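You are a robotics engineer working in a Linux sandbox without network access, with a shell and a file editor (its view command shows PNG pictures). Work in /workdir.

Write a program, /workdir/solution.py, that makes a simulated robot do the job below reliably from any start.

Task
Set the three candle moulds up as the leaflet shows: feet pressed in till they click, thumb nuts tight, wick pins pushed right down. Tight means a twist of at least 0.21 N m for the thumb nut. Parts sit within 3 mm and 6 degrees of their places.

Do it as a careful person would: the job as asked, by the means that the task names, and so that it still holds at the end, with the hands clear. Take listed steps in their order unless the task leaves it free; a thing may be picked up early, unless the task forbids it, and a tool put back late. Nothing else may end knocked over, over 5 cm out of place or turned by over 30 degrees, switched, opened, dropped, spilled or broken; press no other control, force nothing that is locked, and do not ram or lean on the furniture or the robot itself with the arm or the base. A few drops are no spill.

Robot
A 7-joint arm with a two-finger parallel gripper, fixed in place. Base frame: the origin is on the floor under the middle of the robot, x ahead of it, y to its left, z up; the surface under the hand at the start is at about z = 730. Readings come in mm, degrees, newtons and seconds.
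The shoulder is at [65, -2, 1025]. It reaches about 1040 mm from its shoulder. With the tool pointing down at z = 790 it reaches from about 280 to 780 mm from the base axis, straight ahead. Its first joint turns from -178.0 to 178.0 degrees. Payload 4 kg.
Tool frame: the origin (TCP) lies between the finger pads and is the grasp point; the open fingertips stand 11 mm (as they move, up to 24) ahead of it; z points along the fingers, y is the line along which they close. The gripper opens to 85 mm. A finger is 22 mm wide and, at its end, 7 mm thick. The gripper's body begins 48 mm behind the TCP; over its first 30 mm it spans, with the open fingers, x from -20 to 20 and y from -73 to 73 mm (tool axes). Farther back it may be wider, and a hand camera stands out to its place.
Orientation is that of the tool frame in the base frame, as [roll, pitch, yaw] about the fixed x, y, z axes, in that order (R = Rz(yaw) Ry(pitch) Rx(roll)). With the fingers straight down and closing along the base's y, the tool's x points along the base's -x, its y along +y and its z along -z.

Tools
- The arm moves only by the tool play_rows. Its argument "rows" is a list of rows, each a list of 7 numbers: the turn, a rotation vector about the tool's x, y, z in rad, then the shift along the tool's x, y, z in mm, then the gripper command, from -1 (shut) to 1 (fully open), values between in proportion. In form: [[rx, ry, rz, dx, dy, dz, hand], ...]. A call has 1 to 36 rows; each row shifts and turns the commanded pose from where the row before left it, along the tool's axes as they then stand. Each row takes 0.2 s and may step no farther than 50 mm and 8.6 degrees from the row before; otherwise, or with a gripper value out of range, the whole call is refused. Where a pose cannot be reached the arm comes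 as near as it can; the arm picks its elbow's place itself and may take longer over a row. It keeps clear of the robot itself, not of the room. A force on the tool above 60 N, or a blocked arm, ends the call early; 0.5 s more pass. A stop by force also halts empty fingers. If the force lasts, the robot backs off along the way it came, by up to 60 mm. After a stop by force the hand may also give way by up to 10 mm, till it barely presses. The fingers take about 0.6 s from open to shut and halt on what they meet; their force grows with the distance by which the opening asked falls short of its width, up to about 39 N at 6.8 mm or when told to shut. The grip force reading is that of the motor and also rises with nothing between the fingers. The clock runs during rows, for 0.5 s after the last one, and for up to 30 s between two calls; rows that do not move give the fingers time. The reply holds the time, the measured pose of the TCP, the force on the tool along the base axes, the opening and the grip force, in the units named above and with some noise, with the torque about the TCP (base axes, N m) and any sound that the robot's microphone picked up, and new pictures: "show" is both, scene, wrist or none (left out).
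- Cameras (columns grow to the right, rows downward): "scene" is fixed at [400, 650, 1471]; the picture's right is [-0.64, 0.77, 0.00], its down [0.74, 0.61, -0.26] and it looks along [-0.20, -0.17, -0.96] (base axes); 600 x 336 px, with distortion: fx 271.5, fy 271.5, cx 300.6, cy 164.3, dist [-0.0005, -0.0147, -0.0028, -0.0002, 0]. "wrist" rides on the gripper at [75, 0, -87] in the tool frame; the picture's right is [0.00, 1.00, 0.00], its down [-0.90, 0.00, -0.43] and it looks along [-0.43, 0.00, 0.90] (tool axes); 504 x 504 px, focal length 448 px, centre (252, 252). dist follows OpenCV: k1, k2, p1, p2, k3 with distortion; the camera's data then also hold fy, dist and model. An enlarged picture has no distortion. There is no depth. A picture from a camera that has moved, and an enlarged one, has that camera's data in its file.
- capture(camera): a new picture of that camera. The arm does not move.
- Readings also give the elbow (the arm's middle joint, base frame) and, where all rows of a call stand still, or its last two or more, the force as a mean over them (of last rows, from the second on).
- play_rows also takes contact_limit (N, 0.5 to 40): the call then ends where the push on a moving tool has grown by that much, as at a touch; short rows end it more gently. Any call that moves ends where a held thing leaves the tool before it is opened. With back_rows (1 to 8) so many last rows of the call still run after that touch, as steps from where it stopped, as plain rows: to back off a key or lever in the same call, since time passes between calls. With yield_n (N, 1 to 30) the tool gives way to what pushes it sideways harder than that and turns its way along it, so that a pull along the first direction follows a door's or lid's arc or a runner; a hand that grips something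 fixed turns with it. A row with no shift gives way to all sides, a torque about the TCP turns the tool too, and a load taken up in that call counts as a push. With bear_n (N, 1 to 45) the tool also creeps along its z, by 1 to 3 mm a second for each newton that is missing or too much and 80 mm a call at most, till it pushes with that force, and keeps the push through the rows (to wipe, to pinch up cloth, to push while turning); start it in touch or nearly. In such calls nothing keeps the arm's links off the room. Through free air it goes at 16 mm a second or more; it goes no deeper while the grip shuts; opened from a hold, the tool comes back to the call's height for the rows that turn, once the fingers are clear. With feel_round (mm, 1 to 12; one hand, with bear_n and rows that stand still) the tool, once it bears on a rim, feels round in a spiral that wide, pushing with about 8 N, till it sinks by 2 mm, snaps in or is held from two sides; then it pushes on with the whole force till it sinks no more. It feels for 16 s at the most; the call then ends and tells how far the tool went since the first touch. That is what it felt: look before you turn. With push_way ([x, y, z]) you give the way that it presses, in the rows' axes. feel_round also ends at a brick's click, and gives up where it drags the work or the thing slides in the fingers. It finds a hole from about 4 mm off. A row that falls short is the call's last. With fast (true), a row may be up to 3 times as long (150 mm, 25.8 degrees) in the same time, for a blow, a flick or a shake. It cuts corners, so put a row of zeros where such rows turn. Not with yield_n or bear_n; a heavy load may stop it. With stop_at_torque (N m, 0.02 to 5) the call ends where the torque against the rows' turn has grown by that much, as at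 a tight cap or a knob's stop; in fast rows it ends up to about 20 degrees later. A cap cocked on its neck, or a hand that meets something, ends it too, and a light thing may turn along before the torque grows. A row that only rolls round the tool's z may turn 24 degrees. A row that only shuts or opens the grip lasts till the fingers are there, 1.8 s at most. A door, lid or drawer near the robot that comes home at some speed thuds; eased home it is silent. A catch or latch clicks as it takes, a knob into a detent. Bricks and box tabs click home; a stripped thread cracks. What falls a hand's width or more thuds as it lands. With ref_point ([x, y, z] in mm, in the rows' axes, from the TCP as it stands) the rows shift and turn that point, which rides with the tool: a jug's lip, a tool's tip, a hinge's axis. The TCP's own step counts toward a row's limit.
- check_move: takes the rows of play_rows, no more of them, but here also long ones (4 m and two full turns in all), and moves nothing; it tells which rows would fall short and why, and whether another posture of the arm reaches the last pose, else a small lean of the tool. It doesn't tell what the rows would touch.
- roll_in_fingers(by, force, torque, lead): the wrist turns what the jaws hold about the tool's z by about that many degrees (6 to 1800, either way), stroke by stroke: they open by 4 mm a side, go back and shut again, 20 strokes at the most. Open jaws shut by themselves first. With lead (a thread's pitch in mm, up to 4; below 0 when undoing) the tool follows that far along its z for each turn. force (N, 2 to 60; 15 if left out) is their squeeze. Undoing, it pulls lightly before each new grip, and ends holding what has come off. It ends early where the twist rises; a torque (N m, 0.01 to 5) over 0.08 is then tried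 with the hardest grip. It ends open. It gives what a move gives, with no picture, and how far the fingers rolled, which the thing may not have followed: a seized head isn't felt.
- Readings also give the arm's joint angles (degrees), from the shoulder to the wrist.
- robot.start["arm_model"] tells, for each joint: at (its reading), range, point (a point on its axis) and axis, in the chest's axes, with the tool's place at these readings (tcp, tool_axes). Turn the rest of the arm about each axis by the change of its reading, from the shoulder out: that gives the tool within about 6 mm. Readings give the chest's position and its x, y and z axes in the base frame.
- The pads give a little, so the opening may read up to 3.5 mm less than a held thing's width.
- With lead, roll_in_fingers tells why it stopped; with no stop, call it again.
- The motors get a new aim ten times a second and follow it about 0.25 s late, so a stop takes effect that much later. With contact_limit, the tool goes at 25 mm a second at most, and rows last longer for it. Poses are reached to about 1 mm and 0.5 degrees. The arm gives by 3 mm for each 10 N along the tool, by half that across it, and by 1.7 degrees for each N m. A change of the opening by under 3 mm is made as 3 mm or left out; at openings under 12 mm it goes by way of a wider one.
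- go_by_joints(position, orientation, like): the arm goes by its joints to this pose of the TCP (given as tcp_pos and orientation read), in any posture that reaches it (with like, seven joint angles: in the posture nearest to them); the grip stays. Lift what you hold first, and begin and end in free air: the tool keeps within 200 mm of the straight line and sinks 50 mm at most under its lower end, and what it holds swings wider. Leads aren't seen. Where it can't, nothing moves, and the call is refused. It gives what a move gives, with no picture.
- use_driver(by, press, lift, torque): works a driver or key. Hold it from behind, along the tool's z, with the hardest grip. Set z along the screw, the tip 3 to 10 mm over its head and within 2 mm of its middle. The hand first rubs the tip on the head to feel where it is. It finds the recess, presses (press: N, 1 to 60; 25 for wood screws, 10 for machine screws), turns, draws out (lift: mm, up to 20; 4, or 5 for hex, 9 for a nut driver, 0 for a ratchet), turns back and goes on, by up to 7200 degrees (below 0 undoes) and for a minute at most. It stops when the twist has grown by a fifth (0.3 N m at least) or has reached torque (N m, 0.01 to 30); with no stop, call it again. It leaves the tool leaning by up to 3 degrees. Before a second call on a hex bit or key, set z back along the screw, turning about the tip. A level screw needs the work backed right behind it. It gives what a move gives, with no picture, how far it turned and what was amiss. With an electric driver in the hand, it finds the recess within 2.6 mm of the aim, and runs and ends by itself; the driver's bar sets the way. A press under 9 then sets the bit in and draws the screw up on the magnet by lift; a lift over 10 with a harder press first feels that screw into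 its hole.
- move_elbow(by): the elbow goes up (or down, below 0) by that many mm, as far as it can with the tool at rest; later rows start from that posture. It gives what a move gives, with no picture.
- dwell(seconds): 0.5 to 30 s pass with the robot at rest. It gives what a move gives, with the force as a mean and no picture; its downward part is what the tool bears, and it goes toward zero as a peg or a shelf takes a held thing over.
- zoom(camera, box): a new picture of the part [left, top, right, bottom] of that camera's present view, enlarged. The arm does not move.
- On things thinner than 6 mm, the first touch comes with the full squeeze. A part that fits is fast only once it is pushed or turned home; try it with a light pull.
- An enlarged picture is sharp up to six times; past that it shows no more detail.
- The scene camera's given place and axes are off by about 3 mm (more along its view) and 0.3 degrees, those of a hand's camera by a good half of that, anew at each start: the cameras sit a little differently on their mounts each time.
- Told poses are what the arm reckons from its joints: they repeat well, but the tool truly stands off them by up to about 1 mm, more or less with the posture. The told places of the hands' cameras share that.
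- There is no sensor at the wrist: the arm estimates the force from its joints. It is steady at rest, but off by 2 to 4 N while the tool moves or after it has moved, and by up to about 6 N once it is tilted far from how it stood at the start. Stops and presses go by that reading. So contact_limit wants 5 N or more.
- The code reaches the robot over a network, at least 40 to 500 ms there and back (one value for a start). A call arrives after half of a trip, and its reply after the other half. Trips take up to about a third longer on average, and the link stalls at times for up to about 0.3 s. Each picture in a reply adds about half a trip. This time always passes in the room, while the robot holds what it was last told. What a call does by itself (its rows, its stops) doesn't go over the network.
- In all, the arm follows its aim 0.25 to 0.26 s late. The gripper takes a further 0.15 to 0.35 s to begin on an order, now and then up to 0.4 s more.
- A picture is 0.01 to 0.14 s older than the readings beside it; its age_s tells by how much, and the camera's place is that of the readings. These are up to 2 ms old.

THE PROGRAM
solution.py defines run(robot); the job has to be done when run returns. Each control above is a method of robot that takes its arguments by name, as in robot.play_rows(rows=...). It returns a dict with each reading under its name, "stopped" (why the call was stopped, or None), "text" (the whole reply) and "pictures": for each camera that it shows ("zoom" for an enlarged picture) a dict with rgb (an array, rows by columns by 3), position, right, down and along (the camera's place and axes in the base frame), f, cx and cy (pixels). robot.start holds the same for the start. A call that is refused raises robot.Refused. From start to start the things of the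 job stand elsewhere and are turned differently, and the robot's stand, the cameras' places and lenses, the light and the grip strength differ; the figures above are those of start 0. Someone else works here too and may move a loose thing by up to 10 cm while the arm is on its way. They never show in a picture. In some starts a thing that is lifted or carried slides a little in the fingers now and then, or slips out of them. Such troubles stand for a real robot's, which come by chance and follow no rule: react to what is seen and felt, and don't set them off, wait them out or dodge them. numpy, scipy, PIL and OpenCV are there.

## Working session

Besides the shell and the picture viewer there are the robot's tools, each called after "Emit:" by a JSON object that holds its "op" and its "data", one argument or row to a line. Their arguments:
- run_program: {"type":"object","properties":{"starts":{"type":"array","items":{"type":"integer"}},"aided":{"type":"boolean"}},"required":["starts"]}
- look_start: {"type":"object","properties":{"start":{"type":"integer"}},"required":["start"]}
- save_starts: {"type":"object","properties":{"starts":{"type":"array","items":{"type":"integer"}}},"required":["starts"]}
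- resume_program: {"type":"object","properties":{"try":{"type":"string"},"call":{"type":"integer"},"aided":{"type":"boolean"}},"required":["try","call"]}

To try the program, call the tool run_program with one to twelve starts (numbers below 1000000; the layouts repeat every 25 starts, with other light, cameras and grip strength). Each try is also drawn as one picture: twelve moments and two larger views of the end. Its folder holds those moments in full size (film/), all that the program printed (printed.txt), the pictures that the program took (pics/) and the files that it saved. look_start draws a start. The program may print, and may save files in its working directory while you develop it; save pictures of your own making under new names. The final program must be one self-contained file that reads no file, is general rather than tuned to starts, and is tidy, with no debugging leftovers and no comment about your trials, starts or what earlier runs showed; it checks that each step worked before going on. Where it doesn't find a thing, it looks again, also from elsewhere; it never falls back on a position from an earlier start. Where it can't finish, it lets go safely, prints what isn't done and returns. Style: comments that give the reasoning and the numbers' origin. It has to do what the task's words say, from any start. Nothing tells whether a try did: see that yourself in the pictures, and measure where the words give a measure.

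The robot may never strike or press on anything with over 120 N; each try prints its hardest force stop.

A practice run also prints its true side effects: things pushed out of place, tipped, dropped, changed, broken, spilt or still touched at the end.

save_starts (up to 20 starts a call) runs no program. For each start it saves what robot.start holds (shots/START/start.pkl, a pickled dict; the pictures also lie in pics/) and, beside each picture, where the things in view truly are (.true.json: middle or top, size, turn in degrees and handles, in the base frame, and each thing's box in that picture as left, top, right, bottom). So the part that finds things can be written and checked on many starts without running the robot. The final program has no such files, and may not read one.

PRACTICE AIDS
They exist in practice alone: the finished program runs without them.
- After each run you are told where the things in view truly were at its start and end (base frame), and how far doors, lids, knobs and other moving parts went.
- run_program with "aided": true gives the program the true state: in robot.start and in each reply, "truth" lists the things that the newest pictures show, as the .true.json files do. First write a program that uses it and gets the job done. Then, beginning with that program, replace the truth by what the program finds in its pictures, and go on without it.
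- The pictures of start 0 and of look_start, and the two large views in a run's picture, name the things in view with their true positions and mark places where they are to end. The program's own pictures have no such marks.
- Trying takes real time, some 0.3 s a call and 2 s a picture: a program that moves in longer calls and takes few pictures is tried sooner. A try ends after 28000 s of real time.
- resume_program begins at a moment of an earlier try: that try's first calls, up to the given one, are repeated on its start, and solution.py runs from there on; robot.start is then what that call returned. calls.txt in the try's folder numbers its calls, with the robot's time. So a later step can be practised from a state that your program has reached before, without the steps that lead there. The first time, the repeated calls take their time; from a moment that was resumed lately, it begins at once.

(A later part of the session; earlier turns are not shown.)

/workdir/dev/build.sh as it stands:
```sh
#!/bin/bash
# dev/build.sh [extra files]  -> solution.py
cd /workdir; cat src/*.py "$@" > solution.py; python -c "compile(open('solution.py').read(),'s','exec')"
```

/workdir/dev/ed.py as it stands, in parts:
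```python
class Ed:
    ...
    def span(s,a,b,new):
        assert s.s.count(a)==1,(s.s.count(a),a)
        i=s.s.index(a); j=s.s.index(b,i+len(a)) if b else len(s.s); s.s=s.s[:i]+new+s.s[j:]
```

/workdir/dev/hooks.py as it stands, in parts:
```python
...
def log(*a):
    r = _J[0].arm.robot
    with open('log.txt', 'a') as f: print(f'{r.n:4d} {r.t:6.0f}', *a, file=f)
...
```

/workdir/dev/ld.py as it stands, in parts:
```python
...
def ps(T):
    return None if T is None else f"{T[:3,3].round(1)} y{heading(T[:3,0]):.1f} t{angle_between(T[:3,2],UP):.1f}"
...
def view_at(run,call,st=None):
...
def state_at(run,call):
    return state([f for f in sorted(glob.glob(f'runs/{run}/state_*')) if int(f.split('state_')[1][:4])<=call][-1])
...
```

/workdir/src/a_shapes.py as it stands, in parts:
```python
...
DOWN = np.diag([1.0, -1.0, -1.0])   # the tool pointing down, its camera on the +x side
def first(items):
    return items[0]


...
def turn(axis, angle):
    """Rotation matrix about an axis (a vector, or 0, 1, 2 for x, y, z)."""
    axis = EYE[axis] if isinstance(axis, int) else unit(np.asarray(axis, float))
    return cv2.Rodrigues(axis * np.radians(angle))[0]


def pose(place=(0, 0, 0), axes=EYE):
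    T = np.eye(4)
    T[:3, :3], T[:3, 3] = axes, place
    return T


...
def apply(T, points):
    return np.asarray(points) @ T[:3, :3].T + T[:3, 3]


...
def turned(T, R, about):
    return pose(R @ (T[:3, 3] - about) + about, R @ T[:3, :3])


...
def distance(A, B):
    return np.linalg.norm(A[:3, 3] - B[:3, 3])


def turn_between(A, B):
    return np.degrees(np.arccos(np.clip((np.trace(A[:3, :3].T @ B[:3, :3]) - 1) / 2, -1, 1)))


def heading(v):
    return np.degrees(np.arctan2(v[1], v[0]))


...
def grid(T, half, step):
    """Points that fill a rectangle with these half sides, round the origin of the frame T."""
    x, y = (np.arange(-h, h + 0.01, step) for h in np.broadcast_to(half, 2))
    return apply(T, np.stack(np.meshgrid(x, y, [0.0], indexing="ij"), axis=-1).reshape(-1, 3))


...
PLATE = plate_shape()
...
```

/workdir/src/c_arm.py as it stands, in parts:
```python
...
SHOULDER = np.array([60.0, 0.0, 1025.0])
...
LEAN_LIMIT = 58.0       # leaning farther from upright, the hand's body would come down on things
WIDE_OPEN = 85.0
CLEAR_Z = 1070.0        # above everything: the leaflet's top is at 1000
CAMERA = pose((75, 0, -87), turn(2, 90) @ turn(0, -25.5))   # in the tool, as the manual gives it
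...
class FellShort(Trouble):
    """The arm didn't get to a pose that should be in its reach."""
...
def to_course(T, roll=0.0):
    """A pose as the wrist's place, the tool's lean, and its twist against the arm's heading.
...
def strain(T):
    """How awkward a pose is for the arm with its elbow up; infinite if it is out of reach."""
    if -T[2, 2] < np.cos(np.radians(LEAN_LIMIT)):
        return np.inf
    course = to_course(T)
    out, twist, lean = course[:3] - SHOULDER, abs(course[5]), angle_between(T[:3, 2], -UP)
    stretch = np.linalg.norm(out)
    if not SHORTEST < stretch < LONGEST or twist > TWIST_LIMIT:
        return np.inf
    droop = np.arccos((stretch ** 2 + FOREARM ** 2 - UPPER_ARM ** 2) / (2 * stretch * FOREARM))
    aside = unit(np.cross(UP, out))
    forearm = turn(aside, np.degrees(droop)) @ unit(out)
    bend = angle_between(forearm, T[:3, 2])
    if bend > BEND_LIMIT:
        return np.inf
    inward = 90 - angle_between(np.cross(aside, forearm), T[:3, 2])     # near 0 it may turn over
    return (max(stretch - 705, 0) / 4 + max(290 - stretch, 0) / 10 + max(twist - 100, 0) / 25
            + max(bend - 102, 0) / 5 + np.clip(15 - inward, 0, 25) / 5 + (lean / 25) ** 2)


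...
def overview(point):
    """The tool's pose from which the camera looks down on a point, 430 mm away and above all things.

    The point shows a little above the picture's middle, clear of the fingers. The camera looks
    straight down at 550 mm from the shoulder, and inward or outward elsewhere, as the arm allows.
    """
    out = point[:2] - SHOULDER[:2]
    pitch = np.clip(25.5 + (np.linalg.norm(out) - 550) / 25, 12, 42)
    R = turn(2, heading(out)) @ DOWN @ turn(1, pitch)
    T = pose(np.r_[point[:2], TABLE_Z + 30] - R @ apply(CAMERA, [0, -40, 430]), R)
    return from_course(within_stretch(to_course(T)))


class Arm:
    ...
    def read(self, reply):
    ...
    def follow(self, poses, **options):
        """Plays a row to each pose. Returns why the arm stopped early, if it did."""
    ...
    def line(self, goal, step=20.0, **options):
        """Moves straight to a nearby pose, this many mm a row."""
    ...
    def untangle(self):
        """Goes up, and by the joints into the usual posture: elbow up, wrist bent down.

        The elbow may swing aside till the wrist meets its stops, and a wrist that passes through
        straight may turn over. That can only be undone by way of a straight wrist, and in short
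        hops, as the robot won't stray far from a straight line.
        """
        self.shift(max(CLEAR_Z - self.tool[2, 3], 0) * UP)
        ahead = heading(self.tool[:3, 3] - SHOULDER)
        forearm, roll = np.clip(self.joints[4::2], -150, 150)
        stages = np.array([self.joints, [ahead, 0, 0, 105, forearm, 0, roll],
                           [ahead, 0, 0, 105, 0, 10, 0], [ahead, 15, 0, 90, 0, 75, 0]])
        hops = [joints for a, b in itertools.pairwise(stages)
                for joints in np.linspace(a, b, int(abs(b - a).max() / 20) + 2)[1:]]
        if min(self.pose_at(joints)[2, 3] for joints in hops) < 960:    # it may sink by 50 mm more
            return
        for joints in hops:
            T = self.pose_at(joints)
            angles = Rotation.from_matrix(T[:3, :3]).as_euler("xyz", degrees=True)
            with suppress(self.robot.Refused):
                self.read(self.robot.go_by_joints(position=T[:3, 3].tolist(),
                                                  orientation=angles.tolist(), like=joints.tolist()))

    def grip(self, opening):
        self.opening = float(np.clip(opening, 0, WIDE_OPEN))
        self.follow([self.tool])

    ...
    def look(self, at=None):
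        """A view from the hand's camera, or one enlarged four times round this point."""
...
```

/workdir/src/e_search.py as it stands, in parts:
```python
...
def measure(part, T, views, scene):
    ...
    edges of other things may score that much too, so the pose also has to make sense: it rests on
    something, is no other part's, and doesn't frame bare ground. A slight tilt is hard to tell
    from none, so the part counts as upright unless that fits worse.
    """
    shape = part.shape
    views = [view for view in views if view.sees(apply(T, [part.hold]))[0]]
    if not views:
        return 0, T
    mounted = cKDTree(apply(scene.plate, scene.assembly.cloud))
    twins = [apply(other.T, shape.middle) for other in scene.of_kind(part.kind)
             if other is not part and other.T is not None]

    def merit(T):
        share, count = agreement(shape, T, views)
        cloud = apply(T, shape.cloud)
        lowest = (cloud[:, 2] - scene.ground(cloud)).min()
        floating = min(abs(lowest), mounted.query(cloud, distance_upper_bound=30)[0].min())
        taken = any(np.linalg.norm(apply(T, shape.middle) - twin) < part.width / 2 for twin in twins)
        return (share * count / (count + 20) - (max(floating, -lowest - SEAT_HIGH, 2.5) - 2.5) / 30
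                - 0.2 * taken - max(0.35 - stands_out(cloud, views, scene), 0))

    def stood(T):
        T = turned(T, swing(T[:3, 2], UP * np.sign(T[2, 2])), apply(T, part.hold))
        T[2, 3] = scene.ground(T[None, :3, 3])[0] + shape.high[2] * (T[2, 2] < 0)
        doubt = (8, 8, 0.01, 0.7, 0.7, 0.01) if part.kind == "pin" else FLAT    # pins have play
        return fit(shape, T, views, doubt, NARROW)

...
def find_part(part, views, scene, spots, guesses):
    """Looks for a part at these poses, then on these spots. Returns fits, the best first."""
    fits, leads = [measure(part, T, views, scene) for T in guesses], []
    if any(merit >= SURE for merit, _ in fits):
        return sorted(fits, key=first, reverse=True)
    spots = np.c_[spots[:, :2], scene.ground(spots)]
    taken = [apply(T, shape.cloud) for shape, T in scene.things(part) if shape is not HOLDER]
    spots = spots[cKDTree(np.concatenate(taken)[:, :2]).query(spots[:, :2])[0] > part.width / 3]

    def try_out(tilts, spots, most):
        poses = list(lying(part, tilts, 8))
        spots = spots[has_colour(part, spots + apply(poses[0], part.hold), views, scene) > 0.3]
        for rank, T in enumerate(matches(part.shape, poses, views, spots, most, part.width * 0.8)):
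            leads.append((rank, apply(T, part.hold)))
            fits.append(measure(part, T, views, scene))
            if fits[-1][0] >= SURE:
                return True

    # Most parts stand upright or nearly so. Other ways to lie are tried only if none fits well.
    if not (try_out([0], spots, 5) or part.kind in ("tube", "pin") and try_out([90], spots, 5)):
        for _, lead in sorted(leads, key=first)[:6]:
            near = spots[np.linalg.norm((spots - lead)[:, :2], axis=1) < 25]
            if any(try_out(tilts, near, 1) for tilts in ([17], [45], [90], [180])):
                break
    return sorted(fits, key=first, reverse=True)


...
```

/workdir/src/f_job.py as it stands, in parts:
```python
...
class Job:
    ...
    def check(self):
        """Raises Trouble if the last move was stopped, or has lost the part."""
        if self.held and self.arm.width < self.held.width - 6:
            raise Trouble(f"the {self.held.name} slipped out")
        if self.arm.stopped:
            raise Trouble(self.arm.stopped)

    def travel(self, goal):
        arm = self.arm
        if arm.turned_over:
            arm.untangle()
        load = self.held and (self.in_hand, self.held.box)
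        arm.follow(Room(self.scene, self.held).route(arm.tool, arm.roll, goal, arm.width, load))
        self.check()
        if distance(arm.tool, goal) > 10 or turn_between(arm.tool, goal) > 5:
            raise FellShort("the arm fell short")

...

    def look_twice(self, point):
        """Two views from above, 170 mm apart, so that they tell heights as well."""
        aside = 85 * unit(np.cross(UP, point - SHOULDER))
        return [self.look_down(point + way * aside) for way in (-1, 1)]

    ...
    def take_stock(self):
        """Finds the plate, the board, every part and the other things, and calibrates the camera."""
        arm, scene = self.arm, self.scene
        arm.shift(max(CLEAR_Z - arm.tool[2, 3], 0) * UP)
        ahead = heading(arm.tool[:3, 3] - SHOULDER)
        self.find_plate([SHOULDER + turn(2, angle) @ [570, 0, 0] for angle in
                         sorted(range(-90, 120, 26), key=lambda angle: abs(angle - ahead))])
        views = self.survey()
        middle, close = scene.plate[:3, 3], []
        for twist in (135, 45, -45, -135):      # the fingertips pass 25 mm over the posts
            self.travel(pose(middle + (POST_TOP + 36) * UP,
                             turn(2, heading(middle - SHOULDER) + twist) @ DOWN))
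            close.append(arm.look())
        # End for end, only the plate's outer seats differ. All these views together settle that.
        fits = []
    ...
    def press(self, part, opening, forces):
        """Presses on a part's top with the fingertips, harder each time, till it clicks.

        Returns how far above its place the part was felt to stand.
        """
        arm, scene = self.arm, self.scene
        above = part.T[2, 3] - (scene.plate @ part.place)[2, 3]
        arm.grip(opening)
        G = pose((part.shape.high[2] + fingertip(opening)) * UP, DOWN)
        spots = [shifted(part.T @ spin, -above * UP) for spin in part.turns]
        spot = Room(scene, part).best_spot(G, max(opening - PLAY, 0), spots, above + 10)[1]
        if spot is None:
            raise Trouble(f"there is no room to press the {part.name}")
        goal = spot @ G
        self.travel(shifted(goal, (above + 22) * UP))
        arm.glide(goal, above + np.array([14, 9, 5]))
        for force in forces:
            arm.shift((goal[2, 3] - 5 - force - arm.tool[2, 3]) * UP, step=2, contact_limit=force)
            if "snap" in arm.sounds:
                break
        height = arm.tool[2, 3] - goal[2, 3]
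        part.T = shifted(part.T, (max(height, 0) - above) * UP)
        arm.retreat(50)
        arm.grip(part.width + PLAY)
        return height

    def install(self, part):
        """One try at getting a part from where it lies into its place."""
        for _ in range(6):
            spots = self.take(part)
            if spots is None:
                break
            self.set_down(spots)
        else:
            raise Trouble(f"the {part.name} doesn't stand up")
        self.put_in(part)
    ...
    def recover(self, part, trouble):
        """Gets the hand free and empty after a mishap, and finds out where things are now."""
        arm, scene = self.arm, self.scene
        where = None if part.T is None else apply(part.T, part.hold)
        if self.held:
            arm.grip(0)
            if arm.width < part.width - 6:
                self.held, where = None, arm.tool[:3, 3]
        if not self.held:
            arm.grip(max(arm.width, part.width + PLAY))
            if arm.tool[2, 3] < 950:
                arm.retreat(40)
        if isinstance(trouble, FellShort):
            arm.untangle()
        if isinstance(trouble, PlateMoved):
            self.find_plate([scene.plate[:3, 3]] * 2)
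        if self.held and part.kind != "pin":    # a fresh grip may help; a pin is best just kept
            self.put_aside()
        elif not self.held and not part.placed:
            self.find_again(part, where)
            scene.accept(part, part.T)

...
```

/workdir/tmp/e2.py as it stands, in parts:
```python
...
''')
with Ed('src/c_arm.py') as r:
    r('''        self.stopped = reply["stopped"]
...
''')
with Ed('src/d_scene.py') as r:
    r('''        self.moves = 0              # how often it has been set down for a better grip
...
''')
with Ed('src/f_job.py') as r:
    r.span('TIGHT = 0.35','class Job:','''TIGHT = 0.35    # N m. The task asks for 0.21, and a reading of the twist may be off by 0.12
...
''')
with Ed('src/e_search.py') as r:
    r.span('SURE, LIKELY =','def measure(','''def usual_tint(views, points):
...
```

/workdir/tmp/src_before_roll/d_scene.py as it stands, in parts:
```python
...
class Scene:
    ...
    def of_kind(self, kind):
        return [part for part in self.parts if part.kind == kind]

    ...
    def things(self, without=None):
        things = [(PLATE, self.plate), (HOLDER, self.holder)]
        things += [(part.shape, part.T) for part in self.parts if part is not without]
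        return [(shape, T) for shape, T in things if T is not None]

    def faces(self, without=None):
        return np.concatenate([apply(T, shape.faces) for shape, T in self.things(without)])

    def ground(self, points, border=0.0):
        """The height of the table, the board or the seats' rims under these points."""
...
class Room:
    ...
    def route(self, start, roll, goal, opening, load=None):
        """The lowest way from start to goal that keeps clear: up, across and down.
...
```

```bash
cd /workdir && cat > tmp/e.py <<'E'
import sys; sys.path.insert(0,'dev')
from ed import Ed
with Ed('src/c_arm.py') as r:
    r('''WIDE_OPEN = 85.0
''','''LEFTMOST = 75.0         # the robot's mast stands at a heading of 120 degrees, with a wide head
WIDE_OPEN = 85.0
''')
    r('''            + max(bend - 102, 0) / 5 + np.clip(15 - inward, 0, 25) / 5 + (lean / 25) ** 2)''',
      '''            + max(bend - 102, 0) / 5 + np.clip(15 - inward, 0, 25) / 5 + (lean / 25) ** 2
            + max(heading(out) - LEFTMOST - 10, 0) / 6)''')
    r('''    straight down at 550 mm from the shoulder, and inward or outward elsewhere, as the arm allows.
''','''    straight down at 550 mm from the shoulder, and inward or outward elsewhere, as the arm allows.
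    Far to the left it looks aside, so that the arm stays away from the mast.
''')
    r('''    R = turn(2, heading(out)) @ DOWN @ turn(1, pitch)
''','''    aside = 0.5 * max(heading(out) - LEFTMOST, 0)
    R = turn(2, heading(out)) @ turn(0, aside) @ DOWN @ turn(1, pitch)
''')
    r('''        ahead = heading(self.tool[:3, 3] - SHOULDER)
''','''        ahead = min(heading(self.tool[:3, 3] - SHOULDER), LEFTMOST - 15)
''')
with Ed('src/f_job.py') as r:
    r.span('''        arm = self.arm
        if arm.turned_over:''','''    def look_twice(''','''        """Goes to a pose by a free way. If the arm is in its own way, it is untangled first."""
        arm = self.arm
        load = self.held and (self.in_hand, self.held.box)
        for tangled in (arm.turned_over, True):
            if tangled:
                arm.untangle()
            arm.follow(Room(self.scene, self.held).route(arm.tool, arm.roll, goal, arm.width, load))
            if "robot's body" not in str(arm.stopped):
                self.check()
                if distance(arm.tool, goal) < 10 and turn_between(arm.tool, goal) < 5:
                    return
        raise FellShort("the arm fell short")

    def look_down(self, point):
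        with suppress(FellShort):   # a view from nearby will do
            self.travel(overview(point))
        return self.arm.look()

''')
    r('range(-90, 120, 26)','range(-90, 70, 26)')
    r('''        if isinstance(trouble, FellShort):
            arm.untangle()
''','')
with Ed('src/d_scene.py') as r:
    r('''        return height


class Room''','''        return height

    def tops(self, points, part):
        """The height at which a part would come to lie at these points, on whatever is there."""
        cloud = np.concatenate([apply(T, shape.cloud) for shape, T in self.things(part)
                                if shape is not PLATE])
        under = cKDTree(cloud[:, :2]).query_ball_point(points[:, :2], part.width / 3)
        return np.array([cloud[i, 2].max(initial=z) for i, z in zip(under, self.ground(points))])


class Room''')
with Ed('src/e_search.py') as r:
    r('''    mounted = cKDTree(apply(scene.plate, scene.assembly.cloud))
''','''    others = cKDTree(np.concatenate([apply(A, other.cloud) for other, A in scene.things(part)]))
''')
    r('mounted.query(cloud','others.query(cloud')
    r('''        T[2, 3] = scene.ground(T[None, :3, 3])[0] + shape.high[2] * (T[2, 2] < 0)
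''','''        floors = np.r_[scene.ground(T[None, :3, 3]), scene.tops(T[None, :3, 3], part)]
        T[2, 3] = min(floors + shape.high[2] * (T[2, 2] < 0), key=lambda z: abs(z - T[2, 3]))
''')
    r('''    spots = spots[cKDTree(np.concatenate(taken)[:, :2]).query(spots[:, :2])[0] > part.width / 3]
''','''    free = cKDTree(np.concatenate(taken)[:, :2]).query(spots[:, :2])[0] > part.width / 3
    tops = np.c_[spots[:, :2], scene.tops(spots, part)]
    layers = spots[free], tops[~free | (tops[:, 2] > spots[:, 2])]  # on the ground, and on things
''')
    r.span('''    if not (try_out([0], spots, 5)''','''            if any(try_out(tilts, near''','''    usual = [[0], [90]] if part.kind in ("tube", "pin") else [[0]]
    if not any(try_out(tilts, spots, 5) for spots in layers for tilts in usual):
        spots = np.concatenate(layers)
        for _, lead in sorted(leads, key=first)[:8]:
            near = spots[np.linalg.norm((spots - lead)[:, :2], axis=1) < 25]
''')
E
cat dev/ed.py; python tmp/e.py; sed -n '/^def find_part/,/^def find_clutter/p' src/e_search.py
cat > tmp/t1.py <<'E'
exec(open('dev/ld.py').read())
for P in ([30,350],[30,640],[10,650],[10,360],[100,380],[130,600]):
    T=overview(np.array([*P,730.])); c=to_course(T); print(P,c[:3].round(),heading(c[:3]-SHOULDER).round(),strain(T))
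run='043_start237'
sc,st=state_at(run,200); p=sc.parts[4]; p.T=None
vs=[view_at(run,c,st) for c in (198,200)]
for v in vs: v.cover=np.r_[v.hand,sc.faces(p)]
t=time.time(); print([(round(m,2),ps(T)) for m,T in find_part(p,vs,sc,grid(pose([376,427,0]),140,4),[])[:4]],time.time()-t)
E
python tmp/t1.py
```

```text
class Ed:
    def __init__(s,p): s.p='/workdir/'+p; s.s=open(s.p).read()
    def __enter__(s): return s
    def __exit__(s,t,*a):
        if t is None: open(s.p,'w').write(s.s)
    def __call__(s,a,b):
        assert s.s.count(a)==1,(s.s.count(a),a); s.s=s.s.replace(a,b)
    def span(s,a,b,new):
        assert s.s.count(a)==1,(s.s.count(a),a)
        i=s.s.index(a); j=s.s.index(b,i+len(a)) if b else len(s.s); s.s=s.s[:i]+new+s.s[j:]
def find_part(part, views, scene, spots, guesses):
    """Looks for a part at these poses, then on these spots. Returns fits, the best first."""
    fits, leads = [measure(part, T, views, scene) for T in guesses], []
    if any(merit >= SURE for merit, _ in fits):
        return sorted(fits, key=first, reverse=True)
    spots = np.c_[spots[:, :2], scene.ground(spots)]
    taken = [apply(T, shape.cloud) for shape, T in scene.things(part) if shape is not HOLDER]
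    free = cKDTree(np.concatenate(taken)[:, :2]).query(spots[:, :2])[0] > part.width / 3
    tops = np.c_[spots[:, :2], scene.tops(spots, part)]
    layers = spots[free], tops[~free | (tops[:, 2] > spots[:, 2])]  # on the ground, and on things

    def try_out(tilts, spots, most):
        poses = list(lying(part, tilts, 8))
        spots = spots[has_colour(part, spots + apply(poses[0], part.hold), views, scene) > 0.3]
        for rank, T in enumerate(matches(part.shape, poses, views, spots, most, part.width * 0.8)):
            leads.append((rank, apply(T, part.hold)))
            fits.append(measure(part, T, views, scene))
            if fits[-1][0] >= SURE:
                return True

    # Most parts stand upright or nearly so. Other ways to lie are tried only if none fits well.
    usual = [[0], [90]] if part.kind in ("tube", "pin") else [[0]]
    if not any(try_out(tilts, spots, 5) for spots in layers for tilts in usual):
        spots = np.concatenate(layers)
        for _, lead in sorted(leads, key=first)[:8]:
            near = spots[np.linalg.norm((spots - lead)[:, :2], axis=1) < 25]
            if any(try_out(tilts, near, 1) for tilts in ([17], [45], [90], [180])):
                break
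    return sorted(fits, key=first, reverse=True)


def find_clutter(views, scene):
[30, 350] [ 147.  241. 1372.] 70.0 0.6462731438595766
[30, 640] [ 131.  404. 1338.] 80.0 1.4716183223283728
[10, 650] [ 127.  413. 1334.] 81.0 1.536545933438892
[10, 360] [ 149.  254. 1368.] 71.0 0.7235002881864492
[100, 380] [ 134.  244. 1376.] 73.0 0.5957084287109061
[130, 600] [ 146.  371. 1349.] 77.0 1.2500267652386896
[(np.float64(0.81), '[348.4 436.2 753. ] y-3.2 t0.0'), (np.float64(0.48), '[252.3 290.3 741.1] y88.5 t85.2'), (np.float64(0.32), '[411.2 430.6 772.7] y89.9 t89.1'), (np.float64(0.23), '[386.8 423.1 750.2] y9.2 t23.8')] 2.2170629501342773
```

```bash
cd /workdir && grep -h -B1 "slipped out" runs/0{26,27,29,35,43}*/log.txt | grep -v TROUBLE | grep -v '^--' | cut -c1-170; grep -h "slipped out" runs/0{26,27,29,35,43}*/log.txt | cut -c1-150; cat dev/hooks.py
```

```text
  39     89      * play_rows {} [433.5, 517.1, 926.9] F [1.3, -0.2, 0.4] w 38.0 ['stopped in row 11: the held thing left the tool; the commanded pose is now the measured 
  53    113      * play_rows {} [351.3, 149.3, 814.7] F [0.8, 1.2, -1.9] w 38.0 ['stopped in row 6: the held thing left the tool; the commanded pose is now the measured o
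 339    633      * play_rows {} [334.6, 440.2, 922.4] F [0.9, 1.1, -0.2] w 0.0 ['stopped in row 4: the held thing left the tool; the commanded pose is now the measured on
 220    381      * play_rows {} [510.4, 226.6, 867.8] F [0.7, 1.1, -0.2] w 0.0 ['stopped in row 1: the held thing left the tool; the commanded pose is now the measured on
 220    404      * play_rows {} [452.3, 290.0, 861.6] F [-0.3, 0.5, -1.9] w 36.3 ['stopped in row 6: the held thing left the tool; the commanded pose is now the measured 
 215    359      * play_rows {} [406.7, 52.1, 799.9] F [-1.3, -2.1, 4.8] w 27.6 ['stopped in row 5: the held thing left the tool; the commanded pose is now the measured o
 200    306      * play_rows {} [366.8, 202.9, 860.2] F [-0.4, 1.7, 0.4] w 36.1 ['stopped in row 6: the held thing left the tool; the commanded pose is now the measured o
 318    733      * play_rows {} [347.4, 498.4, 799.2] F [1.5, -1.3, 1.2] w 0.0 ['stopped in row 5: the held thing left the tool; the commanded pose is now the measured on
 181    366      * play_rows {} [452.3, 99.6, 911.6] F [0.7, -0.4, -1.5] w 31.5 ['stopped in row 5: the held thing left the tool; the commanded pose is now the measured o
  89    184      * play_rows {} [563.3, 686.5, 799.3] F [-0.3, -0.9, -0.1] w 0.0 ['stopped in row 5: the held thing left the tool; the commanded pose is now the measured 
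  43    115      * play_rows {} [498.3, 622.9, 816.4] F [0.3, -0.3, 0.4] w 38.1 ['stopped in row 6: the held thing left the tool; the commanded pose is now the measured o
 124    226      * play_rows {} [293.6, 724.9, 809.6] F [1.0, -1.7, -1.7] w 28.7 ['stopped in row 6: the held thing left the tool; the commanded pose is now the measured 
 189    336      * play_rows {} [391.5, -235.9, 856.1] F [-0.6, -0.1, -1.0] w 35.8 ['stopped in row 6: the held thing left the tool; the commanded pose is now the measure
 193    308      * play_rows {} [375.9, 426.9, 881.2] F [-1.5, -0.4, -2.1] w 6.8 ['stopped in row 10: the held thing left the tool; the commanded pose is now the measured
  39     89 !! TROUBLE Trouble('the square foot slipped out') check:1194 < travel:1202 < hover:1421 < put_in:1463 < install:1534 < finish:1656 < atten
  53    113 !! TROUBLE Trouble('the square foot slipped out') check:1201 < take:1419 < install:1553 < finish:1684 < attend_to:1672
 339    633 !! TROUBLE Trouble('the thumb nut slipped out') check:1201 < travel:1209 < hover:1430 < put_in:1472 < install:1559 < finish:1684 < attend_
 220    381 !! TROUBLE Trouble('the six-sided tube slipped out') check:1201 < travel:1209 < hover:1430 < put_in:1472 < install:1559 < finish:1684 < at
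 220    404 !! TROUBLE Trouble('the six-sided tube slipped out') check:1277 < take:1494 < install:1632 < finish:1767 < attend_to:1752
 215    359 !! TROUBLE Trouble('the six-sided tube slipped out') check:1277 < take:1494 < install:1632 < finish:1767 < attend_to:1752
 200    306 !! TROUBLE Trouble('the six-sided tube slipped out') check:1277 < take:1494 < install:1632 < finish:1767 < attend_to:1752
 318    733 !! TROUBLE Trouble('the thumb nut slipped out') check:1277 < take:1494 < install:1632 < finish:1767 < attend_to:1752
 181    366 !! TROUBLE Trouble('the round tube slipped out') check:1277 < travel:1285 < hover:1505 < put_in:1555 < install:1638 < finish:1767 < attend
  89    184 !! TROUBLE Trouble('the round foot slipped out') check:1298 < take:1515 < install:1653 < finish:1791 < attend_to:1776
  43    115 !! TROUBLE Trouble('the square foot slipped out') check:1298 < take:1515 < install:1653 < finish:1791 < attend_to:1776
 124    226 !! TROUBLE Trouble('the six-sided foot slipped out') check:1298 < take:1515 < install:1653 < finish:1791 < attend_to:1776
 189    336 !! TROUBLE Trouble('the six-sided tube slipped out') check:1338 < take:1560 < install:1698 < finish:1834 < attend_to:1819
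 193    308 !! TROUBLE Trouble('the round tube slipped out') check:1338 < travel:1348 < hover:1571 < put_in:1621 < install:1704 < finish:1834 < attend


# ---- dev hooks ----
import pickle, time, traceback
np.set_printoptions(precision=2, suppress=True, linewidth=200)
STD = ('clock','tcp_pos','orientation','wrist_force','moment','gripper_width','grip_force','joint angles','elbow','chest position','chest axes')
def draw(v, items, k=1):
    im = cv2.resize(v.rgb, None, fx=k, fy=k, interpolation=cv2.INTER_CUBIC)
    for sh, T in items:
        for p in outline(sh, T, v)[1]:
            cv2.circle(im, tuple(np.round(((p + .5) * k - .5) * 16).astype(int)), 10, (255, 0, 255), -1, cv2.LINE_AA, 4)
    return im
_n = [0]; _J = [None]; _T0 = time.time()
def show(tag, v, items=()):
    _n[0] += 1
    cv2.imwrite(f'v{_n[0]:03d}_{tag}.jpg', draw(v, items)[..., ::-1]); return f'[v{_n[0]}]'
def ps(T):
    return None if T is None else f"{T[:3,3].round(1)} y{heading(T[:3,0]):.1f} t{angle_between(T[:3,2],UP):.1f}"
def log(*a):
    r = _J[0].arm.robot
    with open('log.txt', 'a') as f: print(f'{r.n:4d} {r.t:6.0f}', *a, file=f)
class Spy:
    def __init__(s, robot): s.r = robot; s.start = robot.start; s.Refused = robot.Refused; s.n = 0; s.t = 0; s.truth = {}
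    def __getattr__(s, name):
        def call(**kw):
            r = getattr(s.r, name)(**kw); s.n += 1; s.t = r.get('clock', s.t)
            extra = [l[:150] for l in r['text'].split('\n') if l.split(':')[0] not in STD and "joints allow" not in l and not l.startswith(("mean force", "picture", "truth")) and l.strip()]
            if 'tcp_pos' in r and (extra or name == 'roll_in_fingers'):
                log('     *', name, {k: (round(v, 2) if isinstance(v, float) else v) for k, v in kw.items() if k != 'rows'}, r['tcp_pos'], 'F', r['wrist_force'], 'w', r['gripper_width'], extra)
            if 'tcp_pos' in r:
                with open('arm.txt', 'a') as f: print(s.n, name, len(kw.get('rows', [])), r['clock'], r['tcp_pos'], r['orientation'], r['wrist_force'], r['moment'], r['gripper_width'], r['joint angles'], r['stopped'], file=f)
            return r
        return call
def _wrap(cls, name, after=None, before=None):
    old = getattr(cls, name)
    def new(self, *a, **k):
        if before: before(self, *a)
        r = old(self, *a, **k)
        if after: after(self, r, *a)
        return r
    setattr(cls, name, new)
_V = []
def _looked(arm, v, *a):
    _V.append(v); del _V[:-2]
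_wrap(Arm, 'look', _looked)
_measure, _find_part, _find_flat = measure, find_part, find_flat
_in = [0]
def measure(part, T, views, scene):
    m, A = _measure(part, T, views, scene)
    if not _in[0]: log('  gate', part.name, round(m, 2), 'moved', (apply(A, part.hold) - apply(T, part.hold)).round(1), 'tilt', round(angle_between(A[:3, 2], UP), 1), show('gate', views[0], [(part.shape, A)]))
    return m, A
def find_part(part, views, scene, spots, guesses):
    _in[0] = 1; t = time.time(); F = _find_part(part, views, scene, spots, guesses); _in[0] = 0
    log('  find', part.name, len(views), [(round(float(m), 2), apply(T, part.shape.middle).round().astype(int).tolist(), round(angle_between(T[:3, 2], UP))) for m, T in F[:1 if F and F[0][0] > SURE else 4]], f'{time.time()-t:.0f}s', [show('near', v, [(part.shape, F[0][1])] if F else []) for v in views] if len(views) < 3 else '')
    return F
def find_flat(shape, views, spots, yaws):
    m, T = _find_flat(shape, views, spots, yaws); log('  flat', round(m, 2), ps(T)); return m, T
def _dump(j, tag):
    sc = j.scene
    pickle.dump(dict(n=j.arm.robot.n, mount=j.arm.mount, offset=j.arm.offset, opening=j.arm.opening, sounds=j.arm.sounds, plate=sc.plate, board=sc.board, grey=sc.grey, table_tint=sc.table_tint, clutter=sc.clutter.astype(np.float32), parts=[(p.T, p.placed) for p in sc.parts], done=[p.done for p in sc.parts], more=[(p.gap, p.fast) for p in sc.parts], tight=j.tight), open(f'state_{j.arm.robot.n:04d}_{tag}.pkl', 'wb'))
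def _saved(j, views):
    pickle.dump([(v.rgb, v.f, v.centre, v.told, v.hand) for v in views], open(f'views_{j.arm.robot.n:04d}.pkl', 'wb'))
_wrap(Job, 'survey', _saved)
_wrap(Job, 'take_stock', lambda j, r: log('stock', 'mount', j.arm.mount[:3, 3], ps(j.scene.plate), len(j.scene.clutter)))
_wrap(Job, 'attend_to', None, lambda j, p, s: (_dump(j, p.kind), log('==', p.name, ps(p.T), f'real {time.time()-_T0:.0f}s')))
_wrap(Job, 'choose', lambda j, r, p: log('  grasp', tuple(map(float, r[0].style)), 'staged' if r[1] else 'direct', 'lean', round(angle_between((p.T @ r[0].T)[:3, 2], -UP))))
_wrap(Job, 'take', lambda j, r, p: log('  took', j.arm.width))
_wrap(Job, 'recover', None, lambda j, p, t: log('!! TROUBLE', repr(t), ' < '.join(f'{f.name}:{f.lineno}' for f in traceback.extract_tb(t.__traceback__)[::-1] if f.name != 'new')))
_mh = Job.measure_held
def _held(j, views):
    was = j.in_hand
    try: _mh(j, views)
    finally:
        T = j.arm.tool @ j.in_hand; covers = [v.cover for v in views]
        for v in views: v.cover = v.hand
        log('  held', np.round(agreement(j.held.shape, T, views), 2), 'slid', (apply(j.in_hand, j.held.hold) - apply(was, j.held.hold)).round(1), round(turn_between(was, j.in_hand), 1), [show('held', v, [(j.held.shape, T)]) for v in views])
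        for v, c in zip(views, covers): v.cover = c
Job.measure_held = _held
_mp = Job.measure_plate
def _plate(j, views):
    was = j.scene.plate
    try: _mp(j, views)
    finally:
        a = agreement(j.scene.assembly, j.scene.plate, views)
        if a[0] < .62 or distance(was, j.scene.plate) > 1.2: log('  plate', np.round(a, 2), 'moved', (j.scene.plate - was)[:3, 3].round(1), show('plate', views[0], [(j.scene.assembly, j.scene.plate)]))
Job.measure_plate = _plate
_ins = Job.inspect
_rf = refit; _R = [None]
def refit(shape, T, views, *a, **k):
    r = _rf(shape, T, views, *a, **k); _R[0] = r; return r
def _inspect(j, p):
    r = None
    try:
        r = _ins(j, p); return r
    finally:
        a, T = _R[0]; log('  inspect', r if r is None else round(r, 2), np.round(a, 2), ps(inverse(j.scene.plate @ p.place) @ T), show('inspect', _V[-1], [(p.shape, T)]))
_wrap(Job, 'press', lambda j, r, *a: log('  pressed', round(r, 2)))
Job.inspect = _inspect
_wrap(Arm, 'glide', lambda a, r, g, h: h[-1] < 3 and log('  glide miss', (a.tool - g)[:3, 3].round(2), round(turn_between(a.tool, g), 2)))
_init = Job.__init__
def _new(j, robot):
    _J[0] = j; _init(j, Spy(robot))
Job.__init__ = _new
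_wrap(Job, 'turn_nut', lambda j, r, n, a, t: log('  turned', j.scene.parts.index(n), 'total', round((THREAD_RUN - n.gap) * 288), t, r))
```

```bash
cd /workdir && cat > dev/faults.py <<'E'

# ---- dev: drops parts on purpose, to practise the recovery ----
_rng = [None]; _todo = {}
_travel = Job.travel
def _dropping(j, goal):
    part = j.held; a = j.arm
    if part is None: return _travel(j, goal)
    if _rng[0] is None:
        _rng[0] = g = np.random.default_rng(int(abs(j.arm.mount[0, 3]) * 1e6))
        for kind, p in DROPS.items():
            if g.random() < p: ps_ = j.scene.of_kind(kind); _todo[id(ps_[g.integers(len(ps_))])] = 1
    g = _rng[0]
    if _todo.pop(id(part), 0):
        way = Room(j.scene, part).route(a.tool, a.roll, goal, a.width, (j.in_hand, part.box))
        k = 0 if g.random() < 0.3 else int(g.integers(1, max(2, min(len(way) - 2, 14))))
        if k: a.follow(way[:k])
        if part.kind not in ('pin', 'bridge'):
            a.line(turned(a.tool, turn([*g.normal(size=2), 0], g.uniform(0, 25)), a.tool[:3, 3]))
        log('## DROP', part.name, k, len(way), ps(a.tool @ j.in_hand))
        a.grip(a.width + 12); a.grip(0); j.check()
    return _travel(j, goal)
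Job.travel = _dropping
DROPS = dict(foot=.7, tube=.6, bridge=.3, nut=.7, pin=.5)
E
dev/build.sh dev/hooks.py dev/faults.py
```

```text
(no output)
```

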